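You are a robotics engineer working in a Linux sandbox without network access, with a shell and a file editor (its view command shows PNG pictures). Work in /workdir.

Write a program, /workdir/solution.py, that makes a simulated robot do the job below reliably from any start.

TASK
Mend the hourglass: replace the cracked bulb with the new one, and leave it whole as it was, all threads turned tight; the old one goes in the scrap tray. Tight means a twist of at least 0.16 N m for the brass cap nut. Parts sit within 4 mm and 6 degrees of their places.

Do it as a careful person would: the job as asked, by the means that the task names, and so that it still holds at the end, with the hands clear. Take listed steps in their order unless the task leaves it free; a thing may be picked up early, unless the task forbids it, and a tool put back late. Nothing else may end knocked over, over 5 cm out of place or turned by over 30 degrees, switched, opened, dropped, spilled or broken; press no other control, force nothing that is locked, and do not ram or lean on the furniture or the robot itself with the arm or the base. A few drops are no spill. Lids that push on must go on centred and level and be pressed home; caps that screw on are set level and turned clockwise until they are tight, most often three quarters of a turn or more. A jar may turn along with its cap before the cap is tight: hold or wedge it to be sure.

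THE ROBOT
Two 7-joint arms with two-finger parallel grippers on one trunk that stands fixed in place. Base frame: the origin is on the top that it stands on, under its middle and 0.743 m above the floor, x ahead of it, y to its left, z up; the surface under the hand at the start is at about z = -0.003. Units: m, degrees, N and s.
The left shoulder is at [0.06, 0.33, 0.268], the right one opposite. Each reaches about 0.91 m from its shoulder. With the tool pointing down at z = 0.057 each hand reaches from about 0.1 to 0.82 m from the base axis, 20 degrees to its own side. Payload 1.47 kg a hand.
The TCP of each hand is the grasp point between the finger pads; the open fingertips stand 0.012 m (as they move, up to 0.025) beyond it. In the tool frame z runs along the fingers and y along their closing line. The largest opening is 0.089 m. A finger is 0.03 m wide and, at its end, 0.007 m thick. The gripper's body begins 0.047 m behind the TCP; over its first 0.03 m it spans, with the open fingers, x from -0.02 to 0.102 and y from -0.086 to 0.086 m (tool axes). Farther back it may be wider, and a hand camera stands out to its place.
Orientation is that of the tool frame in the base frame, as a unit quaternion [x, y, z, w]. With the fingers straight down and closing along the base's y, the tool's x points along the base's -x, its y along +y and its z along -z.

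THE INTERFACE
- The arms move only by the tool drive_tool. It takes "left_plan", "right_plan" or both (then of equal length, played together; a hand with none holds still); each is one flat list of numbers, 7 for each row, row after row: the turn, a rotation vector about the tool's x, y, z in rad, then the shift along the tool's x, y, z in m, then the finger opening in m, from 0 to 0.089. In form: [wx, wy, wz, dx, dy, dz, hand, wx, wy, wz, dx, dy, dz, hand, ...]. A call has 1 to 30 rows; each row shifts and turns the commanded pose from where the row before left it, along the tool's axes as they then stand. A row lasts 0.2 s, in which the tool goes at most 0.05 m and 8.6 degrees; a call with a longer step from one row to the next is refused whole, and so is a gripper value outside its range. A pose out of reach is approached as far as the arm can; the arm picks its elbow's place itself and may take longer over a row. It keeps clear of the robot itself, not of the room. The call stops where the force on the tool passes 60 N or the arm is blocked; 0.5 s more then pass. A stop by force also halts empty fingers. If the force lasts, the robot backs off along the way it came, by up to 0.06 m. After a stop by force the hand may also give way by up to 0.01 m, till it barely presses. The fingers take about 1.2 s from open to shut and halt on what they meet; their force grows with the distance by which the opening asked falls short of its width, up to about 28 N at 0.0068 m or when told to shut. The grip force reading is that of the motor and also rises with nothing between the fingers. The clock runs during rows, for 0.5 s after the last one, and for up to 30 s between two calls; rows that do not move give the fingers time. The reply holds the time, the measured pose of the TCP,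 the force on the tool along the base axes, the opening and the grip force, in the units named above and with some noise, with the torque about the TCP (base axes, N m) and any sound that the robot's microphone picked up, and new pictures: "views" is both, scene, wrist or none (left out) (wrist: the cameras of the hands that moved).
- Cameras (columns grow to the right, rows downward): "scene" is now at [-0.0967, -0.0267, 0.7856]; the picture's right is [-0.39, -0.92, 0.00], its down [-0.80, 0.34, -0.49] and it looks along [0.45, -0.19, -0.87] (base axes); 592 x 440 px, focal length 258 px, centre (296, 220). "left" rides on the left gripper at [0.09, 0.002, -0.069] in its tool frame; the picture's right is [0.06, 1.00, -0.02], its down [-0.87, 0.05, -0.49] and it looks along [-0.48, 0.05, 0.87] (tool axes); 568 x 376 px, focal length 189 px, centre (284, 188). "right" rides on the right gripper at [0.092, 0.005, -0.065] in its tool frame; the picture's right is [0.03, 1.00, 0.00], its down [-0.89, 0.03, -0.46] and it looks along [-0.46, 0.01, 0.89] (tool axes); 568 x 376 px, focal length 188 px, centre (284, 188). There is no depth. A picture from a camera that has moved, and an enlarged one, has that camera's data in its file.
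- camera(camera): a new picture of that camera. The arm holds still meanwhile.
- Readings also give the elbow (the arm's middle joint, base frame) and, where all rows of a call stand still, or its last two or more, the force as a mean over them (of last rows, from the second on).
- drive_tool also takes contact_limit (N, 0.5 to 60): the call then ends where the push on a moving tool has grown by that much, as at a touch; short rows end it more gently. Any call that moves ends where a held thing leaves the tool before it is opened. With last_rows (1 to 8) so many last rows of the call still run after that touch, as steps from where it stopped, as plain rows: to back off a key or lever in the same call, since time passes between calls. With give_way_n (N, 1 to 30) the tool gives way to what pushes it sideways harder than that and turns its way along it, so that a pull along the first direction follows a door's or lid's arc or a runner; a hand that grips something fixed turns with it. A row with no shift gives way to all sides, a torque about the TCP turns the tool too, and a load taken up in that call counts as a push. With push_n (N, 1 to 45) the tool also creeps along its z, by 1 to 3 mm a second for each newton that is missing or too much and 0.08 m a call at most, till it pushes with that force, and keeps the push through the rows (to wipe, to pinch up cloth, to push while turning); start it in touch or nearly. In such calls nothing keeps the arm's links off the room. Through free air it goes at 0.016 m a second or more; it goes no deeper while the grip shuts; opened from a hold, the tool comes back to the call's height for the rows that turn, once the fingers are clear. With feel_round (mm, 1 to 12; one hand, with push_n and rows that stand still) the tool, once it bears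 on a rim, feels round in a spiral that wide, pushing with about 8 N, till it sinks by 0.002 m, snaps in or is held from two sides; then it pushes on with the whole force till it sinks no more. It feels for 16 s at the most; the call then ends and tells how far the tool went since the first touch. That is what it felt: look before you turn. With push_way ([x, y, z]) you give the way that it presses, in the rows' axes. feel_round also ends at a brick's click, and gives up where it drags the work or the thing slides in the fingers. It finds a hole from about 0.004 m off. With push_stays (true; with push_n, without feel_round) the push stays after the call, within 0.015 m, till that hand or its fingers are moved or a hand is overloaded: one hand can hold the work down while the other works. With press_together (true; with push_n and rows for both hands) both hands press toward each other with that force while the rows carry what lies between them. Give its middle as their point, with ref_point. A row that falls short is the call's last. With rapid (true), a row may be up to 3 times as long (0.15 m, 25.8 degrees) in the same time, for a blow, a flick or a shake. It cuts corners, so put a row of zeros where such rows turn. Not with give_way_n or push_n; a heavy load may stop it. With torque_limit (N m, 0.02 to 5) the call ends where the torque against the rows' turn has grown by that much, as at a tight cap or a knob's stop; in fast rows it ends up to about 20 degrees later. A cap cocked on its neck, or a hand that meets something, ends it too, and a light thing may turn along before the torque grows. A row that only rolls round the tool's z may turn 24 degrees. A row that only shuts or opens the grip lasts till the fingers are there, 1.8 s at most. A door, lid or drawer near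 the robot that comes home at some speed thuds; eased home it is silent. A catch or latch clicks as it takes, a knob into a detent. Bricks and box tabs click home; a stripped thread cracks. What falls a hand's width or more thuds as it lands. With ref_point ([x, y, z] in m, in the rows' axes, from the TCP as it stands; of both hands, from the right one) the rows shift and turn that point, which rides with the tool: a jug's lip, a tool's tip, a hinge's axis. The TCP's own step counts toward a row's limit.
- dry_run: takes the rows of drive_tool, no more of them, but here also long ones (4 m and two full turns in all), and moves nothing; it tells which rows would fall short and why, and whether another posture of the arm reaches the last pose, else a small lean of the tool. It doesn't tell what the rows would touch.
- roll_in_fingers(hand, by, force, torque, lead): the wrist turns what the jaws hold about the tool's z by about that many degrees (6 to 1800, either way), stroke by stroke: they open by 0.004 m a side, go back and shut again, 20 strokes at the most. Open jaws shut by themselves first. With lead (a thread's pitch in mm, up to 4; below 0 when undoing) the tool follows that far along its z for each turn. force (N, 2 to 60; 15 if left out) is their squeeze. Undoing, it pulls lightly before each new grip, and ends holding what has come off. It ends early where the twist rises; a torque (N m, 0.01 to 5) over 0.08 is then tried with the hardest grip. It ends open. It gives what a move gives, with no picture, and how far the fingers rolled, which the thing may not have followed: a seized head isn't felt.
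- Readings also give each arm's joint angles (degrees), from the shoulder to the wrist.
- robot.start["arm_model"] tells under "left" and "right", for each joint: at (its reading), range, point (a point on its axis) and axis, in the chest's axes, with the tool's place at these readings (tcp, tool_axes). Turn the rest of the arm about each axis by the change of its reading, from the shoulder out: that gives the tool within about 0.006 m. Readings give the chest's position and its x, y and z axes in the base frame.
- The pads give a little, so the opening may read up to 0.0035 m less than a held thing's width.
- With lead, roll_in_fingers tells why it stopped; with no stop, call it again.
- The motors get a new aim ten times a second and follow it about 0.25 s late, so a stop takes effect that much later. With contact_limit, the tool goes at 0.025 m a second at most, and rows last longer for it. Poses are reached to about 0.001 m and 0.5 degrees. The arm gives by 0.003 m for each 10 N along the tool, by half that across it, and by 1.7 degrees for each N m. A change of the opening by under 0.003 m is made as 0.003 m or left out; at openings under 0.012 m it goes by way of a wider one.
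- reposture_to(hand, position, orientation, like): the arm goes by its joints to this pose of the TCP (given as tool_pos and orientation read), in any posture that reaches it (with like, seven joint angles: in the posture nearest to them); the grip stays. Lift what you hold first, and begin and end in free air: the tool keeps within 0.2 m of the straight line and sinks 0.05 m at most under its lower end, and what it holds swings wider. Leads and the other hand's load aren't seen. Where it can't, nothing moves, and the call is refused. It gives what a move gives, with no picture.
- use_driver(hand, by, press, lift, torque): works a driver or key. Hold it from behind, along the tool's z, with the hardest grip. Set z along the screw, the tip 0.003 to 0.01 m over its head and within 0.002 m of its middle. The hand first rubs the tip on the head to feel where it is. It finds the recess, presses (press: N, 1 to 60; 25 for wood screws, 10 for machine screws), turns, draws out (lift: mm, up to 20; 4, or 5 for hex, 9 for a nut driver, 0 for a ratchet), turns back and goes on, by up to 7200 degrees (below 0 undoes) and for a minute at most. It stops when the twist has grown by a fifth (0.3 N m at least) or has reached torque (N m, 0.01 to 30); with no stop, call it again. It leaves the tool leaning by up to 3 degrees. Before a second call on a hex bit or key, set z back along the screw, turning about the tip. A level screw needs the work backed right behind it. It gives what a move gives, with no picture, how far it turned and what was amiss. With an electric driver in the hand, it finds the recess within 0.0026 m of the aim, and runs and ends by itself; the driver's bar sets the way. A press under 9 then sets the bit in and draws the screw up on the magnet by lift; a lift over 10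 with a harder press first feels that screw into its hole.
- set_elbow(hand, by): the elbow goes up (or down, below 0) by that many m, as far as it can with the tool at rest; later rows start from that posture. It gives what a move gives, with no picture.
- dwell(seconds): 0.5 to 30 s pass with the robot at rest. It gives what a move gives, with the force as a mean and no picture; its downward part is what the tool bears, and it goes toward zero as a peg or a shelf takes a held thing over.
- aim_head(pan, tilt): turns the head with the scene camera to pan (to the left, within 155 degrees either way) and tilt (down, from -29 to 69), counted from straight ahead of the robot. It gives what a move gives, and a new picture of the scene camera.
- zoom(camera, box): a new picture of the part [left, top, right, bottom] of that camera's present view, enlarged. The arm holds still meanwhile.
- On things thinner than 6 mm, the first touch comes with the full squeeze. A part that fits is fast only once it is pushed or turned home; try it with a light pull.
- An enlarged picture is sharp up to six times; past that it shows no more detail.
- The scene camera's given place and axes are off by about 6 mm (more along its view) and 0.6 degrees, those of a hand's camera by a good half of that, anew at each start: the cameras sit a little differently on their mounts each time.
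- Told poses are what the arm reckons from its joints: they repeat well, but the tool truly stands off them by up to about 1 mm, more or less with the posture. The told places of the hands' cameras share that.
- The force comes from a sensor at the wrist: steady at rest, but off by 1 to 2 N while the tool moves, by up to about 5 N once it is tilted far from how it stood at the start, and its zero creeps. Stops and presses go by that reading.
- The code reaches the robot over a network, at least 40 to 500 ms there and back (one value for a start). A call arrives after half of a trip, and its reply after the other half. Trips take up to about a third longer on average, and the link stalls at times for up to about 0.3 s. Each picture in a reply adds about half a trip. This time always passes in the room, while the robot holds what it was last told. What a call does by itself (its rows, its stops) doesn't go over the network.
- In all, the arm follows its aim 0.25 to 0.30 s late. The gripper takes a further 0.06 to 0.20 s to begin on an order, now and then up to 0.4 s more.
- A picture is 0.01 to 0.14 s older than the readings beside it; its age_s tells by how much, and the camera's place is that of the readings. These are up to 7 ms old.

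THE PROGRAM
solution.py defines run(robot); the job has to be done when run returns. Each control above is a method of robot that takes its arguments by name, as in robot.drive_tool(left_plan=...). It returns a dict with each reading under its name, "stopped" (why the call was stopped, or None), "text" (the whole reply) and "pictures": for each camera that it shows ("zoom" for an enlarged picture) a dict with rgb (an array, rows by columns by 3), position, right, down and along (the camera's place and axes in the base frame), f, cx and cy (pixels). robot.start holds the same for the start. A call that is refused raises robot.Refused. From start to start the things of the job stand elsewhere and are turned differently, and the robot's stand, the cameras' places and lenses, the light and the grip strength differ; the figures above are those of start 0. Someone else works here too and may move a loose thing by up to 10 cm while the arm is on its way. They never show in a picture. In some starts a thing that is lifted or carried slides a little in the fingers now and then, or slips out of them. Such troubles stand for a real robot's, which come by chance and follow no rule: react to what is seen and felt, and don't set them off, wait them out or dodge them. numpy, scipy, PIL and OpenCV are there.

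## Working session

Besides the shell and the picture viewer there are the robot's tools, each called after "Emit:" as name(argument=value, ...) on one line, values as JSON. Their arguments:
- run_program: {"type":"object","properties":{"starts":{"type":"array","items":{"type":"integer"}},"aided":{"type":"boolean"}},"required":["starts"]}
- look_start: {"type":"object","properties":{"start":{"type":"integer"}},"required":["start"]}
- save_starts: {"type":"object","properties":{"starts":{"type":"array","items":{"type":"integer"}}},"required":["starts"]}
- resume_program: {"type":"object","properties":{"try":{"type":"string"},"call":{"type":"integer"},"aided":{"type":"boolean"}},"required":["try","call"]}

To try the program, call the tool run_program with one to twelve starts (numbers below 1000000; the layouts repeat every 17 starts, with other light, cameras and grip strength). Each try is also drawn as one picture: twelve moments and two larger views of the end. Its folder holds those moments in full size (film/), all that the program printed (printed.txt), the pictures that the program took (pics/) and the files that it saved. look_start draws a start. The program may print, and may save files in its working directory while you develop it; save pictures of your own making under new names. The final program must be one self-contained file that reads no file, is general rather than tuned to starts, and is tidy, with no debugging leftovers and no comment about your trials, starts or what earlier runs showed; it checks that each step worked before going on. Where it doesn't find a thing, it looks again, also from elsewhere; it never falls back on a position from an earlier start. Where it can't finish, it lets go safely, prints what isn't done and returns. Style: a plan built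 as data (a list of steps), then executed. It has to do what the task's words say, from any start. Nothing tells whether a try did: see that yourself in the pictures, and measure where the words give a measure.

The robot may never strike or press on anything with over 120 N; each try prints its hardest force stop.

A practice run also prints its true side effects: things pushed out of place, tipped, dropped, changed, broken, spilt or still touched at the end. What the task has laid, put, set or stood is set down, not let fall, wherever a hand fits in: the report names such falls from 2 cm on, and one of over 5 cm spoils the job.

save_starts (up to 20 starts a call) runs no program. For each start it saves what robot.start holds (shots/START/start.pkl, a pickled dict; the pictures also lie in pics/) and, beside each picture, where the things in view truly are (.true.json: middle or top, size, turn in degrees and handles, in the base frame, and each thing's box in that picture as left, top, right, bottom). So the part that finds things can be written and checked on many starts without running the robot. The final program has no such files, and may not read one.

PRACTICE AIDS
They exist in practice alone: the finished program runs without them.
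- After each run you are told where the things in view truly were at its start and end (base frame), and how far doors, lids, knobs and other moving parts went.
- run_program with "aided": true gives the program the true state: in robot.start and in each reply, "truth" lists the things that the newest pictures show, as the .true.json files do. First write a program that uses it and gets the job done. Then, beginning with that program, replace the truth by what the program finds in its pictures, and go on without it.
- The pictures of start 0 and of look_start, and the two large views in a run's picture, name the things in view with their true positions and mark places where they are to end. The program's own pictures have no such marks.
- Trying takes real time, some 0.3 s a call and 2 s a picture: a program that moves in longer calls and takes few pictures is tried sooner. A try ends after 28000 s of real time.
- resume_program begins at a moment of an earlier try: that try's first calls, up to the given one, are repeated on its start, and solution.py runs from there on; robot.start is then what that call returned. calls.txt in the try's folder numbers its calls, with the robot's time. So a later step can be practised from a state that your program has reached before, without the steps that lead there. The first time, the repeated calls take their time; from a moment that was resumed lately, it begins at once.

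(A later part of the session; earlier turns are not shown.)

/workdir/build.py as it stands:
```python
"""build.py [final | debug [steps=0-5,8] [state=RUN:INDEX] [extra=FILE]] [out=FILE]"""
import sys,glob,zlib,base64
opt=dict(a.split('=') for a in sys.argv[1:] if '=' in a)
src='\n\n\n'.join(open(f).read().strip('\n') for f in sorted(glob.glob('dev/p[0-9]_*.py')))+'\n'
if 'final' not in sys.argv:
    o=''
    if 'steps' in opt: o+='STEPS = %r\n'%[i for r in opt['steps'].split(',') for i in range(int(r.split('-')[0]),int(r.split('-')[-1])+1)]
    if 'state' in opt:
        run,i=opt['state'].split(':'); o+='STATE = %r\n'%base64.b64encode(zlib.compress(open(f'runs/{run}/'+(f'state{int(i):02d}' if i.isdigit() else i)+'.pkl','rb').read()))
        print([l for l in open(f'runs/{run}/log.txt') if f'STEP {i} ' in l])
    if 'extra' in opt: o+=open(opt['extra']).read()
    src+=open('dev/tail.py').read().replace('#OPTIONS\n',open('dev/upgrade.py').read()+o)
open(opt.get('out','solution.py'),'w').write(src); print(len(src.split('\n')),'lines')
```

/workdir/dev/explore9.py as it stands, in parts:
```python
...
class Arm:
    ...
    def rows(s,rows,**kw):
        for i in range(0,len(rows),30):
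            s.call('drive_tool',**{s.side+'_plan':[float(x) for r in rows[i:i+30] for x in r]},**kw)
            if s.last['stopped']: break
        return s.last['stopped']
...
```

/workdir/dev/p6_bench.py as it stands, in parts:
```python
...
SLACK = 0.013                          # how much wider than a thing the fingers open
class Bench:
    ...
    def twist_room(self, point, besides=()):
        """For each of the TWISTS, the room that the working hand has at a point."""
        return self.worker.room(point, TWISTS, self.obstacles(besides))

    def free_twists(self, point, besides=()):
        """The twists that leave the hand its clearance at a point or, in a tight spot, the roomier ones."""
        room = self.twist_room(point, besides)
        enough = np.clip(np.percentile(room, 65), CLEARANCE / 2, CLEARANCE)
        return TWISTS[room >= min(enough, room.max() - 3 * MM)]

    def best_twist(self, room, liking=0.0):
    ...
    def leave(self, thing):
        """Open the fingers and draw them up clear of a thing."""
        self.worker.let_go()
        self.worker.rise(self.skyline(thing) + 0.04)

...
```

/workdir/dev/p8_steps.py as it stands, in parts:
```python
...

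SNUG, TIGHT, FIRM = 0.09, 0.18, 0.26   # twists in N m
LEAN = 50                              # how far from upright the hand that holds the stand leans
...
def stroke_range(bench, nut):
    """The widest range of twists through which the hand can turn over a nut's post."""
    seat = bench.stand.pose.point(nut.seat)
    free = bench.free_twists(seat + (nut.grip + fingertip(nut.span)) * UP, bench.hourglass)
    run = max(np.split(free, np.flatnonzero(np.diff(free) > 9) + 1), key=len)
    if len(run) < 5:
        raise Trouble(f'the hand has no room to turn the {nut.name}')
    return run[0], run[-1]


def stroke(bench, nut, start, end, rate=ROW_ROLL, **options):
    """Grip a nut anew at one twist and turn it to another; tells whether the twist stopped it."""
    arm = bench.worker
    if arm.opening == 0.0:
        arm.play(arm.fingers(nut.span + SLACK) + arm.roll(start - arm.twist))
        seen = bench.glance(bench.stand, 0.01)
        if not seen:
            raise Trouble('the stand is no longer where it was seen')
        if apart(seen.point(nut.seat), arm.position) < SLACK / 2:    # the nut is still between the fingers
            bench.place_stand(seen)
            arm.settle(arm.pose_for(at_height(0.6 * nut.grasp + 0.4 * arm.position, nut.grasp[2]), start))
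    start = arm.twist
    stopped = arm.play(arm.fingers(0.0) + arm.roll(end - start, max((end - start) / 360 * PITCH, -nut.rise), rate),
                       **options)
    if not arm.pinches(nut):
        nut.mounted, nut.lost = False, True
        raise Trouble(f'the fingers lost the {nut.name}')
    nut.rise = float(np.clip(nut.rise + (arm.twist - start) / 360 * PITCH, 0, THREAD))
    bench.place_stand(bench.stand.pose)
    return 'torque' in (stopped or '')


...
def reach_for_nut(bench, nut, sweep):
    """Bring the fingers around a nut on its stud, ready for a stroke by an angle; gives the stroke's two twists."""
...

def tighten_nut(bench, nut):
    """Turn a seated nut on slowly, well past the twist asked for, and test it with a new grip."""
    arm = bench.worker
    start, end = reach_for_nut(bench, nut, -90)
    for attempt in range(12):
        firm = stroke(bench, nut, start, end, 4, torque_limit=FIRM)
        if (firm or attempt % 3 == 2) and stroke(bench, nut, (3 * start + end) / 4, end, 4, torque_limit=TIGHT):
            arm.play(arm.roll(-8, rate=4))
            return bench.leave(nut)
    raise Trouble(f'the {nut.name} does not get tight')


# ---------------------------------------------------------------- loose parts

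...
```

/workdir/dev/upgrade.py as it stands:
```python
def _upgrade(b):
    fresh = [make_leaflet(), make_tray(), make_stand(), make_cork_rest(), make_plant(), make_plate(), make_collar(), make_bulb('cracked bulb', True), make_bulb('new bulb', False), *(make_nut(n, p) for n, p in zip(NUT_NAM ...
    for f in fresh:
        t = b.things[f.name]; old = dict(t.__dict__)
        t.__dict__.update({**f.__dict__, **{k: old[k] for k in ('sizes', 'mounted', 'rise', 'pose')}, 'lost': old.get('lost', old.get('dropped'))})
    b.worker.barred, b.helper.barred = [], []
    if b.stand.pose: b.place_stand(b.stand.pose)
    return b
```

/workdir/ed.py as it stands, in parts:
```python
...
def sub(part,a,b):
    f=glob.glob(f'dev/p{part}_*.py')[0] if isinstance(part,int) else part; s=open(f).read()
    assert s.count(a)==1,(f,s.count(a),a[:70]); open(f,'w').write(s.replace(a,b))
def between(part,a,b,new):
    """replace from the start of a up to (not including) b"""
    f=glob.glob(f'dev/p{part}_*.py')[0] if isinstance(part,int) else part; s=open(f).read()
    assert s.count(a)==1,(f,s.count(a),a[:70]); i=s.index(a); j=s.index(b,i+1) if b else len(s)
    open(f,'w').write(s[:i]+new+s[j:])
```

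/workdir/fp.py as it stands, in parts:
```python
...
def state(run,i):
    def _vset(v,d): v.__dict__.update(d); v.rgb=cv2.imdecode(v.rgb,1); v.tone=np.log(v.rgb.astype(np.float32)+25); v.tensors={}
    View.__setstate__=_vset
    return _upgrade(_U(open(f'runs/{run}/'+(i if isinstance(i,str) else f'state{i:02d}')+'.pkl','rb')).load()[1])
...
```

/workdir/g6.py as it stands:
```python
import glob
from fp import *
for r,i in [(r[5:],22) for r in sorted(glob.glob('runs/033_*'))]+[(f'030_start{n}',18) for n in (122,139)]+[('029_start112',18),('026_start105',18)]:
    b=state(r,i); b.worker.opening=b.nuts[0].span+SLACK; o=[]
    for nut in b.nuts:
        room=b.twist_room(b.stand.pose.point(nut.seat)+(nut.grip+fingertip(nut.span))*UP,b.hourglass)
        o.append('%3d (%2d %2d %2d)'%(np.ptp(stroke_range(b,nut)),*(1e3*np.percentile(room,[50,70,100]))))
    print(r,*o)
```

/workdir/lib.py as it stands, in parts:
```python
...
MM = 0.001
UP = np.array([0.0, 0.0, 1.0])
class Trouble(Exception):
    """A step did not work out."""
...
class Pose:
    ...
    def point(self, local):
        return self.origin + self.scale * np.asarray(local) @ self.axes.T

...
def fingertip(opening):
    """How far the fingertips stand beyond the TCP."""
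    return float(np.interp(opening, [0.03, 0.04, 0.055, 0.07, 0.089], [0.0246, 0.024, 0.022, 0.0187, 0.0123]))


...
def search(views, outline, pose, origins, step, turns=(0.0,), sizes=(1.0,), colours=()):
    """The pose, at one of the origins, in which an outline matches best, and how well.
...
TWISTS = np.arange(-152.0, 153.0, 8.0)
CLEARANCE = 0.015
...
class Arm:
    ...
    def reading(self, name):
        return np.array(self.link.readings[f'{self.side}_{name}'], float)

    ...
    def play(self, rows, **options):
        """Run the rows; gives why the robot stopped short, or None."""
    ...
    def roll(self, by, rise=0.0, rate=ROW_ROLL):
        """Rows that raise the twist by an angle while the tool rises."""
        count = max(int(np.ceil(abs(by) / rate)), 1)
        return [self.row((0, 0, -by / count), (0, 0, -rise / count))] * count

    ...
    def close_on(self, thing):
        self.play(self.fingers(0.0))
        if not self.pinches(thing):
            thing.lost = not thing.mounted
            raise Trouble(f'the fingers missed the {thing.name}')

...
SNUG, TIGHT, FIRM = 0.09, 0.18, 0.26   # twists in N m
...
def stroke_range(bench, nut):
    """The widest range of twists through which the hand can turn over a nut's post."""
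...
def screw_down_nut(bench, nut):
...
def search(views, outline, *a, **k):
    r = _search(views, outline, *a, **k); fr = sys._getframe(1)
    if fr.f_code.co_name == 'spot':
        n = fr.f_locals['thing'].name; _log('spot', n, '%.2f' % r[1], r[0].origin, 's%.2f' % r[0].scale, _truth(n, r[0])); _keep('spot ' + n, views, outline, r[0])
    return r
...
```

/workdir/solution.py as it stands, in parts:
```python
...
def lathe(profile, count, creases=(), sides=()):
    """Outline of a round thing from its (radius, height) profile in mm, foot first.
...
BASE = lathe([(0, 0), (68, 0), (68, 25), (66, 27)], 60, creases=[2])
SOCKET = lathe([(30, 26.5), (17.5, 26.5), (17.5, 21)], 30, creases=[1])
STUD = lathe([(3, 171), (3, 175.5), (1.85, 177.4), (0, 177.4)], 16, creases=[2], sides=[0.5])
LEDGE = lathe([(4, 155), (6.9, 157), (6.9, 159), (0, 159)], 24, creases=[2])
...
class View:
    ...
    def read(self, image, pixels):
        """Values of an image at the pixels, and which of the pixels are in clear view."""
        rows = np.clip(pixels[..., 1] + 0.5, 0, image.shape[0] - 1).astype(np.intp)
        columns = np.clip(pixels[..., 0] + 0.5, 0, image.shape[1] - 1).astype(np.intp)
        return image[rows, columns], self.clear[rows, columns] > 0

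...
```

```bash
cd /workdir && awk '/STEP 24 /,/STEP 28 /' runs/033_start144/log.txt | grep -v "fit " | sed -E 's/ e0\.[0-9]+ q \[[^]]*\]//; s/oF.*\]//' | cut -c1-170 | awk 'NR<32 || NR>62'
```

```text
 613 1251.8 STEP 24 screw down the third cap nut real 1989
 614 1254.3   . l travel/follow/move 5 [ 0.1564 -0.0759  0.2251] tw120 F [-0.4, 0.2, 0.4] T -0.02 w 0.032 
 616 1256.9   . l travel/follow/move 3 [ 0.1578 -0.075   0.2075] tw120 F [-0.3, 0.0, 0.3] T -0.04 w 0.032 
 618 1259.2   . l reach_for_nut/reach_for/creep 6 [ 0.1578 -0.0748  0.1844] tw120 F [-0.5, 0.3, 0.2] T -0.03 w 0.032 
 619 1265.7   . l guarded/screw_down_nut/stroke 23 [ 0.1576 -0.0748  0.1834] tw-120 F [0.2, -1.5, 0.2] T -0.05 w 0.0192 
 620 1270.2   . l guarded/screw_down_nut/stroke 13 [ 0.1572 -0.0746  0.1838] tw120 F [-0.3, 0.0, -0.3] T -0.04 w 0.0324 
 622 1277.0   . l guarded/screw_down_nut/stroke 23 [ 0.1571 -0.0749  0.1834] tw-93 F [-0.4, 1.2, 0.3] T -0.12 w 0.0192  STOP in row 23 (left hand): the torque grew by the
 623 1278.5   . l leave/_lg/let_go 2 [ 0.1569 -0.075   0.1835] tw-93 F [0.0, 0.3, 0.2] T -0.03 w 0.0316 
 624 1279.6   . l rise/follow/move 2 [ 0.1572 -0.0741  0.2158] tw-93 F [-0.6, -0.1, 0.2] T -0.06 w 0.0316 
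 625 1281.3   . l travel/follow/move 3 [ 0.1588 -0.0744  0.2508] tw-88 F [-0.3, 0.1, 0.2] T -0.03 w 0.0496 
 627 1288.4   . l travel/follow/move 30 [0.4095 0.1501 0.2865] tw88 F [0.0, 0.7, 0.0] T -0.03 w 0.0496 
 628 1291.3   . l travel/follow/move 10 [ 0.1582 -0.0751  0.2507] tw88 F [-0.1, 0.1, 0.2] T -0.03 w 0.0496 
 629 1291.3 STEP 25 tighten the first cap nut real 2108
 630 1294.3   . l travel/follow/move 7 [ 0.2464 -0.0791  0.2229] tw142 F [-0.1, -0.1, 0.2] T -0.03 w 0.0316 
 632 1296.9   . l travel/follow/move 3 [ 0.2454 -0.0798  0.2082] tw142 F [-0.3, -0.2, 0.0] T -0.03 w 0.0316 
 634 1299.5   . l reach_for_nut/reach_for/creep 7 [ 0.2455 -0.0791  0.1822] tw142 F [-0.4, -0.1, 0.4] T -0.03 w 0.0316 
 635 1300.3   . l reach_for/settle/move 1 [ 0.2443 -0.0794  0.1832] tw143 F [-0.2, 0.0, 0.3] T -0.03 w 0.0316 
 636 1301.3   . l reach_for/settle/move 1 [ 0.2455 -0.0804  0.1832] tw142 F [-0.2, 0.2, 0.3] T -0.03 w 0.0316 
 637 1302.2   . l reach_for/settle/move 1 [ 0.2453 -0.0792  0.1822] tw142 F [-0.2, -0.1, 0.1] T -0.03 w 0.0316 
 638 1309.1   . l guarded/tighten_nut/stroke 22 [ 0.2452 -0.0797  0.1823] tw66 F [0.4, -2.9, 0.4] T 0.01 w 0.0192 
 639 1311.4   . l guarded/tighten_nut/stroke 6 [ 0.2453 -0.0794  0.1823] tw143 F [-0.4, 0.1, 0.2] T -0.03 w 0.032 
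 641 1319.4   . l guarded/tighten_nut/stroke 22 [ 0.2454 -0.0797  0.1823] tw65 F [0.5, -3.0, 0.3] T 0.0 w 0.0192 
 642 1321.7   . l guarded/tighten_nut/stroke 6 [ 0.2454 -0.0788  0.1823] tw143 F [-0.5, -0.1, 0.2] T -0.04 w 0.0324 
 644 1329.6   . l guarded/tighten_nut/stroke 22 [ 0.2453 -0.0798  0.1821] tw65 F [-0.2, 0.0, 0.2] T 0.0 w 0.0192 
 645 1331.7   . l guarded/tighten_nut/stroke 5 [ 0.2452 -0.0796  0.1822] tw124 F [-0.1, 0.1, 0.1] T -0.04 w 0.0324 
 647 1333.2   . l stroke/settle/move 1 [ 0.2453 -0.0783  0.1831] tw123 F [-0.2, 0.0, -0.1] T -0.05 w 0.0324 
 648 1334.1   . l stroke/settle/move 1 [ 0.2453 -0.0784  0.1831] tw123 F [-0.3, -0.1, 0.0] T -0.04 w 0.0324 
 649 1337.7   . l guarded/tighten_nut/stroke 17 [ 0.2458 -0.0791  0.1832] tw98 F [-0.3, -0.5, 0.3] T -0.1 w 0.0192  STOP in row 10 (left hand): the torque grew by the amo
 650 1338.8   . l <module>/guarded/tighten_nut 2 [ 0.2463 -0.079   0.1832] tw91 F [0.1, -0.5, 0.2] T 0.15 w 0.0192 
 651 1340.3   . l leave/_lg/let_go 2 [ 0.2463 -0.079   0.1832] tw90 F [-0.3, 0.1, 0.0] T -0.05 w 0.032 
 652 1341.5   . l rise/follow/move 2 [ 0.2463 -0.0784  0.2157] tw90 F [-0.2, -0.2, -0.2] T -0.03 w 0.032 
 692 1436.5   . l rise/follow/move 2 [ 0.1587 -0.0736  0.2157] tw12 F [-0.1, -0.3, 0.2] T -0.04 w 0.0324 
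 692 1436.5 STEP 28 let go of the stand real 2585
```

```bash
cd /workdir && awk '/STEP 27 /,/STEP 28 /' runs/033_start144/log.txt | sed -E 's/ e0\.[0-9]+ q \[[^]]*\]//; s/oF.*\]//' | cut -c1-170; cat ty.py; ls runs/033_start144; cat runs/033_start144/printed.txt | tail -20
```

```text
 671 1388.7 STEP 27 tighten the third cap nut real 2422
 672 1390.6   . l travel/follow/move 6 [ 0.1581 -0.0737  0.2229] tw45 F [-0.3, 0.0, 0.2] T -0.04 w 0.032 
 673 1390.6 fit match stand 0.58 [ 0.204  -0.0515 -0.01  ] y-34.0 t0.0 s0.973 moved [0.1 0.2 0. ] 
 674 1393.1   . l travel/follow/move 3 [ 0.1583 -0.0738  0.208 ] tw45 F [-0.7, 0.0, 0.4] T -0.04 w 0.032 
 675 1393.1 fit match stand 0.56 [ 0.2041 -0.0512 -0.01  ] y-34.1 t0.0 s0.973 moved [0.  0.2 0. ] 
 676 1395.7   . l reach_for_nut/reach_for/creep 7 [ 0.1579 -0.0731  0.1825] tw45 F [-0.3, 0.0, 0.3] T -0.04 w 0.032 
 677 1396.6   . l reach_for/settle/move 1 [ 0.1594 -0.0734  0.1825] tw45 F [-0.6, 0.0, 0.3] T -0.04 w 0.032 
 678 1397.5   . l reach_for/settle/move 1 [ 0.1578 -0.0745  0.1837] tw45 F [-0.3, -0.2, 0.2] T -0.04 w 0.032 
 679 1398.4   . l reach_for/settle/move 1 [ 0.1591 -0.0733  0.1824] tw45 F [-0.3, 0.0, 0.4] T -0.04 w 0.032 
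 680 1406.3   . l guarded/tighten_nut/stroke 25 [ 0.1584 -0.0733  0.1825] tw-45 F [-0.8, -0.9, 0.3] T -0.05 w 0.0188 
 681 1408.6   . l guarded/tighten_nut/stroke 6 [ 0.1587 -0.0732  0.1823] tw45 F [-0.5, 0.1, 0.1] T -0.03 w 0.032 
 682 1408.6 fit match stand 0.54 [ 0.204  -0.0512 -0.01  ] y-34.0 t0.0 s0.973 moved [-0.   0.2  0. ]  | rise 0.0 
 683 1417.1   . l guarded/tighten_nut/stroke 25 [ 0.1584 -0.0734  0.1823] tw-45 F [-2.6, 0.1, 0.4] T -0.05 w 0.0188 
 684 1419.4   . l guarded/tighten_nut/stroke 6 [ 0.1589 -0.0736  0.183 ] tw45 F [-0.7, 0.0, 0.3] T -0.05 w 0.032 
 685 1419.4 fit match stand 0.50 [ 0.2044 -0.051  -0.01  ] y-34.1 t0.0 s0.973 moved [0.4 0.2 0. ]  | rise 0.0 
 686 1427.9   . l guarded/tighten_nut/stroke 25 [ 0.1585 -0.0734  0.1824] tw-45 F [-1.4, 0.2, 0.5] T -0.05 w 0.0188 
 687 1430.0   . l guarded/tighten_nut/stroke 5 [ 0.1593 -0.073   0.1825] tw23 F [-0.4, 0.0, 0.1] T -0.04 w 0.032 
 688 1430.0 fit match stand 0.55 [ 0.2045 -0.0512 -0.01  ] y-34.0 t0.0 s0.973 moved [ 0.1 -0.2  0. ]  | rise 0.0 
 689 1432.8   . l guarded/tighten_nut/stroke 19 [ 0.1587 -0.0736  0.1825] tw20 F [-0.9, -0.1, 0.3] T -0.13 w 0.0192  STOP in row 5 (left hand): the torque grew by the amo
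 690 1433.9   . l <module>/guarded/tighten_nut 2 [ 0.1587 -0.0735  0.1825] tw12 F [-0.4, -0.2, 0.2] T 0.06 w 0.0192 
 691 1435.4   . l leave/_lg/let_go 2 [ 0.1586 -0.0735  0.1825] tw12 F [-0.3, 0.0, 0.3] T -0.04 w 0.0324 
 692 1436.5   . l rise/follow/move 2 [ 0.1587 -0.0736  0.2157] tw12 F [-0.1, -0.3, 0.2] T -0.04 w 0.0324 
 692 1436.5 STEP 28 let go of the stand real 2585
import re,sys,glob,fp
from lib import *
for run in sys.argv[1:]:
    L=open(f'runs/{run}/log.txt').read().split('\n')
    st={int(l.split()[3]):int(l.split()[0]) for l in L if ' STEP ' in l}
    F=fp.fits(run); b=fp.state(run,18)
    for k in range(3):
        seat=b.stand.pose.point(b.nuts[k].seat); o=[]
        for a,z in ((14+k,15+k),(18+k,19+k),(21,23)):
            ys=[]
            for d in F:
                if st[a]<d['n']<=st[z]:
                    ts=[t for t in d['truth'] if 'nut' in t['name'] and apart(t['centre'],seat)<.02]; s=[t for t in d['truth'] if 'plate' in t['name']]
                    if ts and s: ys.append('%d'%wrap(ts[0]['yaw']-s[0]['yaw']))
            o.append(' '.join(ys[-3:] if a<17 else ys[:1] if a==21 else ys[1:]))
        print(run,k,' | '.join(o))
    print(st[17],st[18])
calls.txt
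film
film.png
fits.pkl
log.txt
pics
printed.txt
solution.py
state00.pkl
state01.pkl
state02.pkl
state03.pkl
state04.pkl
state05.pkl
state06.pkl
state07.pkl
state08.pkl
state09.pkl
state10.pkl
state11.pkl
state12.pkl
state13.pkl
state14.pkl
state15.pkl
state16.pkl
state17.pkl
state18.pkl
state19.pkl
state20.pkl
state21.pkl
state22.pkl
state23.pkl
state24.pkl
state25.pkl
state26.pkl
state27.pkl
state28.pkl
state29.pkl
state30.pkl
T361 the top plate is no longer where it was seen
The hourglass is mended.
```

```bash
cd /workdir && cat > g7.py <<'E'
import glob
from fp import *
for r,i in [(f'033_start{n}',22) for n in (128,141,144,145,146)]+[(f'030_start{n}',18) for n in (122,139)]+[('029_start112',18),('026_start105',18)]:
    b=state(r,i); b.worker.opening=b.nuts[0].span+SLACK
    for nut in b.nuts:
        room=b.twist_room(b.stand.pose.point(nut.seat)+(nut.grip+fingertip(nut.span))*UP,b.hourglass)
        if np.ptp(stroke_range(b,nut))<115: print(r[-3:],' '.join('%d'%(1e3*x) for x in room))
E
python g7.py
```

```text
128 30 30 28 25 22 20 20 20 20 20 20 14 4 -4 -12 -19 -23 -24 -22 -17 -15 -10 -3 4 14 24 23 21 20 20 20 20 20 21 23 26 29 30 30
128 23 23 23 25 27 29 19 8 -1 -9 -17 -22 -23 -22 -18 -11 -2 6 14 7 2 0 0 2 6 13 22 28 29 29 29 29 29 29 29 29 29 29 29
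141 10 10 10 10 10 9 5 2 1 1 5 10 10 10 1 -8 -17 -24 -28 -30 -29 -25 -18 -10 0 9 10 10 10 10 10 10 10 10 10 10 10 10 10
144 24 23 23 23 23 21 19 17 17 17 17 18 8 -1 -10 -17 -21 -23 -26 -28 -27 -24 -17 -9 0 9 20 23 20 18 17 16 17 18 20 22 23 23 23
145 29 29 29 29 29 29 29 22 12 4 -3 -8 -10 -10 -7 -1 6 15 7 0 -6 -11 -12 -11 -7 -1 6 15 25 29 29 29 29 29 29 29 29 29 29
146 9 9 9 9 9 9 9 8 9 4 4 4 4 -5 -15 -24 -31 -36 -38 -36 -32 -25 -16 -7 3 9 9 9 9 8 9 10 12 14 18 21 23 23 23
122 21 19 17 17 17 16 16 17 14 4 4 4 -1 -11 -19 -25 -29 -30 -27 -22 -15 -7 -1 6 15 17 17 17 16 17 18 20 23 26 30 35 37 37 37
139 19 16 14 12 12 12 13 15 9 9 2 -7 -17 -25 -31 -34 -34 -31 -27 -26 -21 -14 -6 3 13 13 12 11 12 13 16 19 22 25 28 32 32 32 32
112 11 11 11 11 10 8 7 6 7 6 6 6 3 -7 -17 -26 -33 -38 -40 -38 -34 -27 -19 -9 1 11 11 9 7 6 6 7 9 12 15 19 20 20 20
105 19 17 15 14 15 15 15 15 15 5 3 3 0 -8 -17 -24 -29 -31 -30 -26 -20 -11 -4 2 11 15 14 15 15 15 16 18 20 24 27 32 35 35 35
```

```bash
cd /workdir && python - <<'E'
from ed import *
sub(6,'''    def free_twists(self, point, besides=()):
        """The twists that leave the hand its clearance at a point or, in a tight spot, the roomier ones."""
        room = self.twist_room(point, besides)
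        enough = np.clip(np.percentile(room, 65), CLEARANCE / 2, CLEARANCE)
        return TWISTS[room >= min(enough, room.max() - 3 * MM)]
''','''    def free_twists(self, point, besides=(), clearance=CLEARANCE):
        room = self.twist_room(point, besides)
        return TWISTS[room >= min(clearance, room.max() - 3 * MM)]
''')
sub(8,'''    seat = bench.stand.pose.point(nut.seat)
    free = bench.free_twists(seat + (nut.grip + fingertip(nut.span)) * UP, bench.hourglass)
    run = max(np.split(free, np.flatnonzero(np.diff(free) > 9) + 1), key=len)
    if len(run) < 5:
''','''    grasp = bench.stand.pose.point(nut.seat) + (nut.grip + fingertip(nut.span)) * UP
    for clearance in np.linspace(CLEARANCE, 5 * MM, 6):
        free = bench.free_twists(grasp, bench.hourglass, clearance)
        run = max(np.split(free, np.flatnonzero(np.diff(free) > 9) + 1), key=len)
        if np.ptp(run) > 85:
            break
    if np.ptp(run) < 30:
''')
between(8,'def tighten_nut(bench, nut):','# ---------------------------------------------------------------- loose parts','''def torque_after(arm, by):
    """Roll the hand by an angle; gives the torque about the upright that it then feels."""
    arm.play(arm.roll(by))
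    return arm.reading('torque')[2]


def tighten_nut(bench, nut):
    """Turn a seated nut on bit by bit, till it is well past tight or the fingers have slipped over its corners."""
    arm = bench.worker
    start, end = reach_for_nut(bench, nut, -90)
    idle, most = np.mean([torque_after(arm, 0) for _ in range(4)]), 0.0
    arm.close_on(nut)
    for _ in np.arange(end, start, 3):
        most = max(most, torque_after(arm, -3) - idle)
        if most > FIRM:
            break
    bench.leave(nut)
    if most < TIGHT:
        raise Trouble(f'the {nut.name} takes no more than {most:.2f} N m')


''')
sub(8,'SNUG, TIGHT, FIRM = 0.09, 0.18, 0.26   # twists in N m','SNUG, TIGHT, FIRM = 0.09, 0.18, 0.25   # torques in N m')
sub(8,'tells whether the twist stopped it','tells whether the torque stopped it')
E
cat ed.py; grep -n "loose parts" -B8 -A3 dev/p8_steps.py; cat m1.sh multi.py
```

```text
import glob
def sub(part,a,b):
    f=glob.glob(f'dev/p{part}_*.py')[0] if isinstance(part,int) else part; s=open(f).read()
    assert s.count(a)==1,(f,s.count(a),a[:70]); open(f,'w').write(s.replace(a,b))
def between(part,a,b,new):
    """replace from the start of a up to (not including) b"""
    f=glob.glob(f'dev/p{part}_*.py')[0] if isinstance(part,int) else part; s=open(f).read()
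    assert s.count(a)==1,(f,s.count(a),a[:70]); i=s.index(a); j=s.index(b,i+1) if b else len(s)
    open(f,'w').write(s[:i]+new+s[j:])
394-        most = max(most, torque_after(arm, -3) - idle)
395-        if most > FIRM:
396-            break
397-    bench.leave(nut)
398-    if most < TIGHT:
399-        raise Trouble(f'the {nut.name} takes no more than {most:.2f} N m')
400-
401-
402:# ---------------------------------------------------------------- loose parts
403-
404-def take_off(bench, part):
405-    if is_mounted(bench, part):
python build.py final out=lib.py && python multi.py "$@"
"""multi.py RUN:STATEFILE:STEPS ... -> solution.py that picks the state by the clock. STEPS: 'r' retrieve the lost part, or 3-5"""
import sys,zlib,base64,os,fp
D={}
for a in sys.argv[1:]:
    if '=' in a: continue
    run,f,steps=a.split(':'); f=f'state{int(f):02d}' if f.isdigit() else f
    n=fp._U(open(f'runs/{run}/{f}.pkl','rb')).load()[0]
    clock=[float(l.split()[1]) for l in open(f'runs/{run}/log.txt') if l.split()[0].isdigit() and int(l.split()[0])<=n][-1]
    b=fp.state(run,f); D[tuple(b.link.readings['left_tool_pos'])+tuple(b.link.readings['right_tool_pos'])+(clock/1000,)]=(base64.b64encode(zlib.compress(open(f'runs/{run}/{f}.pkl','rb').read())),steps); print(run,'call',n,clock)
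open('dev/xm.py','w').write('_D=%r\n'%D+'''
def _pick(robot):
    global STATE, STEPS, PLAN
    key = np.array([*robot.start['left_tool_pos'], *robot.start['right_tool_pos'], robot.start['clock'] / 1000])
    STATE, steps = _D[min(_D, key=lambda k: np.linalg.norm(key - k))]
    def again(bench):
        if 'part' not in _S: _S['part'] = [p for p in bench.parts if p.lost][-1]
        p = _S['part']
        if p is bench.old_bulb: scrap(bench, p); check_scrapped(bench, p)
        else: retrieve(bench, p)
    if steps == 'r': PLAN = [Step('retrieve', again)]
    else: STEPS = [i for r in steps.split(',') for i in range(int(r.split('-')[0]), int(r.split('-')[-1]) + 1)]
'''+''.join(open(a[6:]).read() for a in sys.argv if a.startswith('extra=')))
os.system('python build.py debug extra=dev/xm.py')
```

```bash
cd /workdir && ./m1.sh 033_start144:25:25-27 033_start142:25:25-27 033_start146:24:24-27 && python g6.py
```

```text
2074 lines
2224 lines
033_start144 call 629 1291.3
033_start142 call 704 1620.6
033_start146 call 611 1338.8
033_start128 104 (20 22 30) 304 (70 74 80)  96 (19 28 29)
033_start130 304 (69 76 86) 240 (44 49 49) 256 (49 49 49)
033_start140 304 (45 45 55) 304 (82 82 97) 104 (31 34 37)
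033_start141 168 (47 47 48) 304 (74 84 88) 104 (10 10 10)
033_start142 304 (48 48 48) 304 (67 75 85) 136 (42 46 48)
033_start143 304 (49 49 57) 304 (86 86 95) 112 (33 37 49)
033_start144  96 (17 20 24) 304 (70 70 78) 304 (43 44 47)
033_start145 128 (38 38 38) 304 (59 67 80)  88 (15 29 29)
033_start146 304 (55 55 57) 304 (91 92 97) 104 ( 9  9 23)
033_start147 304 (66 67 83) 304 (46 49 49) 256 (49 49 49)
033_start148 112 (17 20 29) 304 (77 78 88) 304 (46 46 49)
033_start149 120 (17 20 35) 304 (72 73 75) 304 (46 46 55)
030_start122 304 (56 57 58) 304 (94 94 100) 112 (16 17 37)
030_start139 304 (56 56 63) 304 (86 86 93) 112 (12 14 32)
029_start112 304 (42 54 56) 304 (86 89 94) 104 ( 7 10 20)
026_start105 304 (57 57 57) 304 (94 94 102)  88 (15 15 35)
```

Emit:
resume_program(try="033_start144", call=629)

```text
start 144: the program ran to its end; ended at 1418 s after 122 calls; force stops 0; side effects: hg base is still touched; picture: runs/034_start144/film.png
truly, at the start (base frame, m): hourglass stand middle [0.159, -0.041, 0.077], turned -125.0 degrees; new bulb middle [0.103, 0.127, 0.056], turned -158.0 degrees; walnut top plate middle [0.159, -0.041, 0.161], turned -125.0 degrees; brass cap nut middle [0.201, -0.07, 0.165], turned -125.0 degrees; brass cap nut middle [0.163, 0.009, 0.165], turned -125.0 degrees; brass cap nut middle [0.113, -0.063, 0.165], turned -125.0 degrees; scrap top [0.237, 0.463, -0.005], turned -82.0 degrees; leaflet middle [0.543, 0.359, 0.13], turned -90.0 degrees; cork rest middle [0.235, 0.285, -0.002], turned -62.0 degrees; aloe plant middle [0.569, -0.25, 0.138], turned -93.0 degrees
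truly, at the end (base frame, m): hourglass stand middle [0.203, -0.052, 0.077], turned -124.0 degrees; new bulb middle [0.204, -0.052, 0.076], turned -165.0 degrees; walnut top plate middle [0.204, -0.052, 0.161], turned -124.0 degrees; brass cap nut middle [0.245, -0.08, 0.165], turned 59.0 degrees; brass cap nut middle [0.207, -0.001, 0.165], turned 68.0 degrees; brass cap nut middle [0.158, -0.074, 0.165], turned 58.0 degrees; cracked bulb middle [0.239, 0.458, 0.06], turned 5.0 degrees; scrap top [0.237, 0.463, -0.005], turned -82.0 degrees; aloe plant middle [0.569, -0.25, 0.138], turned -93.0 degrees; cork rest middle [0.235, 0.285, -0.002], turned -62.0 degrees
The hourglass is mended.
```

Emit:
resume_program(try="033_start146", call=611)

```text
start 146: the program ran to its end; ended at 1570 s after 175 calls; force stops 0; side effects: hg base is still touched; picture: runs/035_start146/film.png
truly, at the start (base frame, m): hourglass stand middle [0.321, -0.139, 0.09], turned -66.0 degrees; new bulb middle [0.258, 0.085, 0.068], turned 100.0 degrees; walnut top plate middle [0.321, -0.139, 0.182], turned -66.0 degrees; brass cap nut middle [0.371, -0.117, 0.187], turned -66.0 degrees; brass cap nut middle [0.276, -0.107, 0.187], turned -66.0 degrees; brass cap nut middle [0.315, -0.194, 0.187], turned -66.0 degrees; cracked bulb middle [0.321, -0.139, 0.089], turned -66.0 degrees; scrap top [0.297, 0.377, 0.0], turned -80.0 degrees; leaflet middle [0.519, 0.192, 0.133], turned -90.0 degrees; cork rest middle [0.31, 0.176, 0.004], turned -116.0 degrees
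truly, at the end (base frame, m): hourglass stand middle [0.32, -0.137, 0.09], turned -67.0 degrees; new bulb middle [0.32, -0.137, 0.089], turned 114.0 degrees; cork collar middle [0.321, -0.138, 0.159], turned -62.0 degrees; walnut top plate middle [0.32, -0.137, 0.182], turned -67.0 degrees; brass cap nut middle [0.371, -0.116, 0.187], turned 14.0 degrees; brass cap nut middle [0.276, -0.104, 0.187], turned 104.0 degrees; brass cap nut middle [0.314, -0.192, 0.187], turned 5.0 degrees; cracked bulb middle [0.297, 0.375, 0.072], turned -20.0 degrees; scrap top [0.297, 0.377, 0.0], turned -80.0 degrees; aloe plant middle [0.636, -0.33, 0.143], turned -91.0 degrees; cork rest middle [0.31, 0.176, 0.004], turned -116.0 degrees; leaflet middle [0.528, 0.196, 0.133], turned -88.0 degrees
The hourglass is mended.
```

```bash
cd /workdir && cat > tq2.py <<'E'
import re,sys,glob,numpy as np
for b in sys.argv[1:]:
  for f in sorted(glob.glob(f'runs/{b}*/log.txt')):
    idle=[];o=[];rows=[]
    for l in open(f):
        m=re.search(r'tw(-?\d+) F .* T (-?[\d.]+) w ([\d.]+)',l)
        if m and 'torque_after' in l: (idle if float(m[3])>.025 else o).append(float(m[2]))
        elif o and 'let_go' in l: rows.append('z%d: '%round(100*np.mean(idle))+' '.join('%d'%round(100*(x-np.mean(idle))) for x in o)); idle=[];o=[]
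    for r in rows: print(f[14:-8],r)
E
python tq2.py 034 035; grep -c TROUBLE runs/03[45]*/log.txt
```

```text
144 z-3: 1 -1 5 11 6 8 3 -2 3 6 5 14 18 16 21 20 15 18 18 12 11 7 10 7 7 4
144 z-3: -1 1 0 -1 2 0 1 1 2 1 0 2 1 0 1 0 0 1 0 1 1 1 2 -2 9 13 15 21 18 15
144 z-4: 10 12 6 2 6 16 16 15 18 18 15 12 12 6 8 6 6 4 4 4 4 10 16 16 22 22 16 18 12 12
146 z0: 8 15 16 11 11 10 10 8 5 6 1 2 7 8 19 20 19 23 17 16 12 12 4 6 3 -2 2 5 9 18
146 z-1: 10 15 10 5 6 5 5 4 7 13 14 13 20 19 20 20 18 10 13 6 5 2 1 4 4 11 20 21 18 19
146 z0: 16 18 12 12 12 12 18 12 12 11 8 8 6 6 2 4 14 18 18 20 22 18 15 14 8 8 0 0
runs/034_start144/log.txt:0
runs/035_start146/log.txt:0
```

```bash
cd /workdir && python - <<'E'
from ed import *
between(8,'def tighten_nut(bench, nut):','# ---------------------------------------------------------------- loose parts','''def hard_stroke(bench, nut):
    """Turn a nut on bit by bit, till it is firm or the fingers have slipped over it; gives the torque that it took."""
    arm = bench.worker
    start, end = reach_for_nut(bench, nut, -90)
    idle = np.mean([torque_after(arm, 0) for _ in range(5)])
    arm.close_on(nut)
    torques, most = [idle], 0.0
    while most < FIRM and 3 * len(torques) <= start - end:
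        torques.append(torque_after(arm, -3))
        most = max(most, np.mean(torques[-2:]) - idle)
    bench.leave(nut)
    return most


def tighten_nut(bench, nut):
    torque = hard_stroke(bench, nut)
    if torque < SNUG:
        screw_down_nut(bench, nut)
    if torque < FIRM:
        torque = hard_stroke(bench, nut)
    if torque < TIGHT:
        raise Trouble(f'the {nut.name} takes no more than {torque:.2f} N m')


''')
sub(8,'SNUG, TIGHT, FIRM = 0.09, 0.18, 0.25 ','SNUG, TIGHT, FIRM = 0.09, 0.17, 0.24 ')
E
./m1.sh 033_start142:25:25-27 033_start140:25:25-27  033_start145:25:25-27
```

```text
2083 lines
2233 lines
033_start142 call 704 1620.6
033_start140 call 567 1224.9
033_start145 call 703 1421.3
```

Emit:
resume_program(try="033_start142", call=704)

```text
start 142: the program ran to its end; ended at 1707 s after 55 calls; force stops 0; side effects: hg base is still touched; picture: runs/036_start142/film.png
truly, at the start (base frame, m): hourglass stand middle [0.162, 0.108, 0.081], turned -69.0 degrees; new bulb middle [0.328, 0.286, 0.06], turned 122.0 degrees; walnut top plate middle [0.162, 0.108, 0.169], turned -69.0 degrees; brass cap nut middle [0.211, 0.127, 0.173], turned -69.0 degrees; brass cap nut middle [0.12, 0.141, 0.173], turned -69.0 degrees; brass cap nut middle [0.154, 0.056, 0.173], turned -69.0 degrees; cracked bulb middle [0.162, 0.108, 0.08], turned -69.0 degrees; scrap top [0.28, 0.475, -0.005], turned -90.0 degrees; leaflet middle [0.482, 0.275, 0.119], turned -93.0 degrees; cork rest middle [0.313, 0.204, -0.001], turned -88.0 degrees; scrap tray middle [0.28, 0.475, 0.007], turned -90.0 degrees
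truly, at the end (base frame, m): hourglass stand middle [0.195, 0.093, 0.081], turned -68.0 degrees; new bulb middle [0.195, 0.092, 0.08], turned 34.0 degrees; cork collar middle [0.195, 0.093, 0.147], turned -60.0 degrees; walnut top plate middle [0.195, 0.094, 0.169], turned -68.0 degrees; brass cap nut middle [0.244, 0.112, 0.173], turned -164.0 degrees; brass cap nut middle [0.153, 0.125, 0.173], turned -141.0 degrees; brass cap nut middle [0.187, 0.041, 0.173], turned 142.0 degrees; cracked bulb middle [0.286, 0.47, 0.064], turned -3.0 degrees; scrap top [0.28, 0.475, -0.005], turned -90.0 degrees; cork rest middle [0.313, 0.204, -0.001], turned -88.0 degrees; leaflet middle [0.482, 0.275, 0.119], turned -93.0 degrees; scrap tray middle [0.28, 0.475, 0.007], turned -90.0 degrees
The hourglass is mended.
```

Emit:
resume_program(try="033_start140", call=567)

```text
start 140: the program ran to its end; ended at 1514 s after 262 calls; force stops 0; side effects: hg base is still touched; picture: runs/037_start140/film.png
truly, at the start (base frame, m): 
truly, at the end (base frame, m): 
The hourglass is mended.
```

```bash
cd /workdir && python tq2.py 036 037; grep -c TROUBLE runs/03[67]*/log.txt
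```

```text
142 z0: 16 27 25
142 z0: 20 18 28 30
142 z-1: 2 21 25 32
140 z1: -1 1 5 10 14 18 19 19 18 17 14 14 10 11 9 5 6 3 1 2 4 11 17 20 21 18 17 14 9 7
140 z0: 7 4 0 -7 7 12 20 21 17 19 18 16 12 12 11 9 6 6 6 4 4 11 17 19 23 20 17 15 11 10
140 z1: 6 4 0 3 1 10 11 14 14 19 21 22 20 15 11 11 7 6 2 -2 1 0 12 19 14 18 15 14 14 12
140 z1: 12 11 8 6 6 3 3 1 8 15 16 18 18 19 13 13 5 7 4 -1 -3 3 8 19 17 17 17 15 11 12
140 z1: 10 19 18 14 12 9 2 -1 -3 -1 5 11 20 19 15 17 17 14 13 10 10 11 5 0 2 4 0
140 z1: 20 23 18 18 13 10 9 2 1 1 5 7 18 20 16 16 18 11 15 13 10 8 8 6 4 4 3
runs/036_start142/log.txt:0
runs/037_start140/log.txt:0
```

```bash
cd /workdir && mkdir -p dev/old10 && cp dev/p[0-9]_*.py dev/old10/ && python build.py final && cat > tidy.py <<'E'
import ast,re,collections
s=open('solution.py').read(); t=ast.parse(s)
words=collections.Counter(re.findall(r'[A-Za-z_]\w*',re.sub(r'""".*?"""|#.*?\n','\n',s,flags=re.S)))
for n in ast.walk(t):
    if isinstance(n,(ast.FunctionDef,ast.ClassDef)) and words[n.name]<2 and n.name!='run': print('unused def',n.name)
    if isinstance(n,ast.Name) and isinstance(n.ctx,ast.Store) and words[n.id]<2: print('unused name',n.id)
    if isinstance(n,ast.Attribute) and isinstance(n.ctx,ast.Store) and words[n.attr]<2: print('unused attr',n.attr)
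    if isinstance(n,ast.FunctionDef):
        st={x.id for x in ast.walk(n) if isinstance(x,ast.Name) and isinstance(x.ctx,ast.Store)}|{a.arg for a in n.args.args}
        ld={x.id for x in ast.walk(n) if isinstance(x,ast.Name) and isinstance(x.ctx,ast.Load)}
        for v in st-ld-{'_','self'}: print('unused local',n.name,v)
print('long',[i+1 for i,l in enumerate(s.split('\n')) if len(l)>120])
print('suspicious',re.findall(r'.*(?:open\(|truth|pickle|debug|TODO|trial run|earlier run).*',s))
print('prints',s.count('print('), 'blank3', s.count('\n\n\n\n'))
E
python tidy.py
```

```text
2083 lines
unused name SOCKET
unused def __str__
long []
suspicious []
prints 2 blank3 0
```

```bash
cd /workdir && python - <<'E'
from ed import *
sub(2,"SOCKET = lathe([(30, 26.5), (17.5, 26.5), (17.5, 21)], 30, creases=[1])\n","")
E
python build.py final && python tidy.py && cp solution.py final_a.py
```

```text
2082 lines
unused def __str__
long []
suspicious []
prints 2 blank3 0
```

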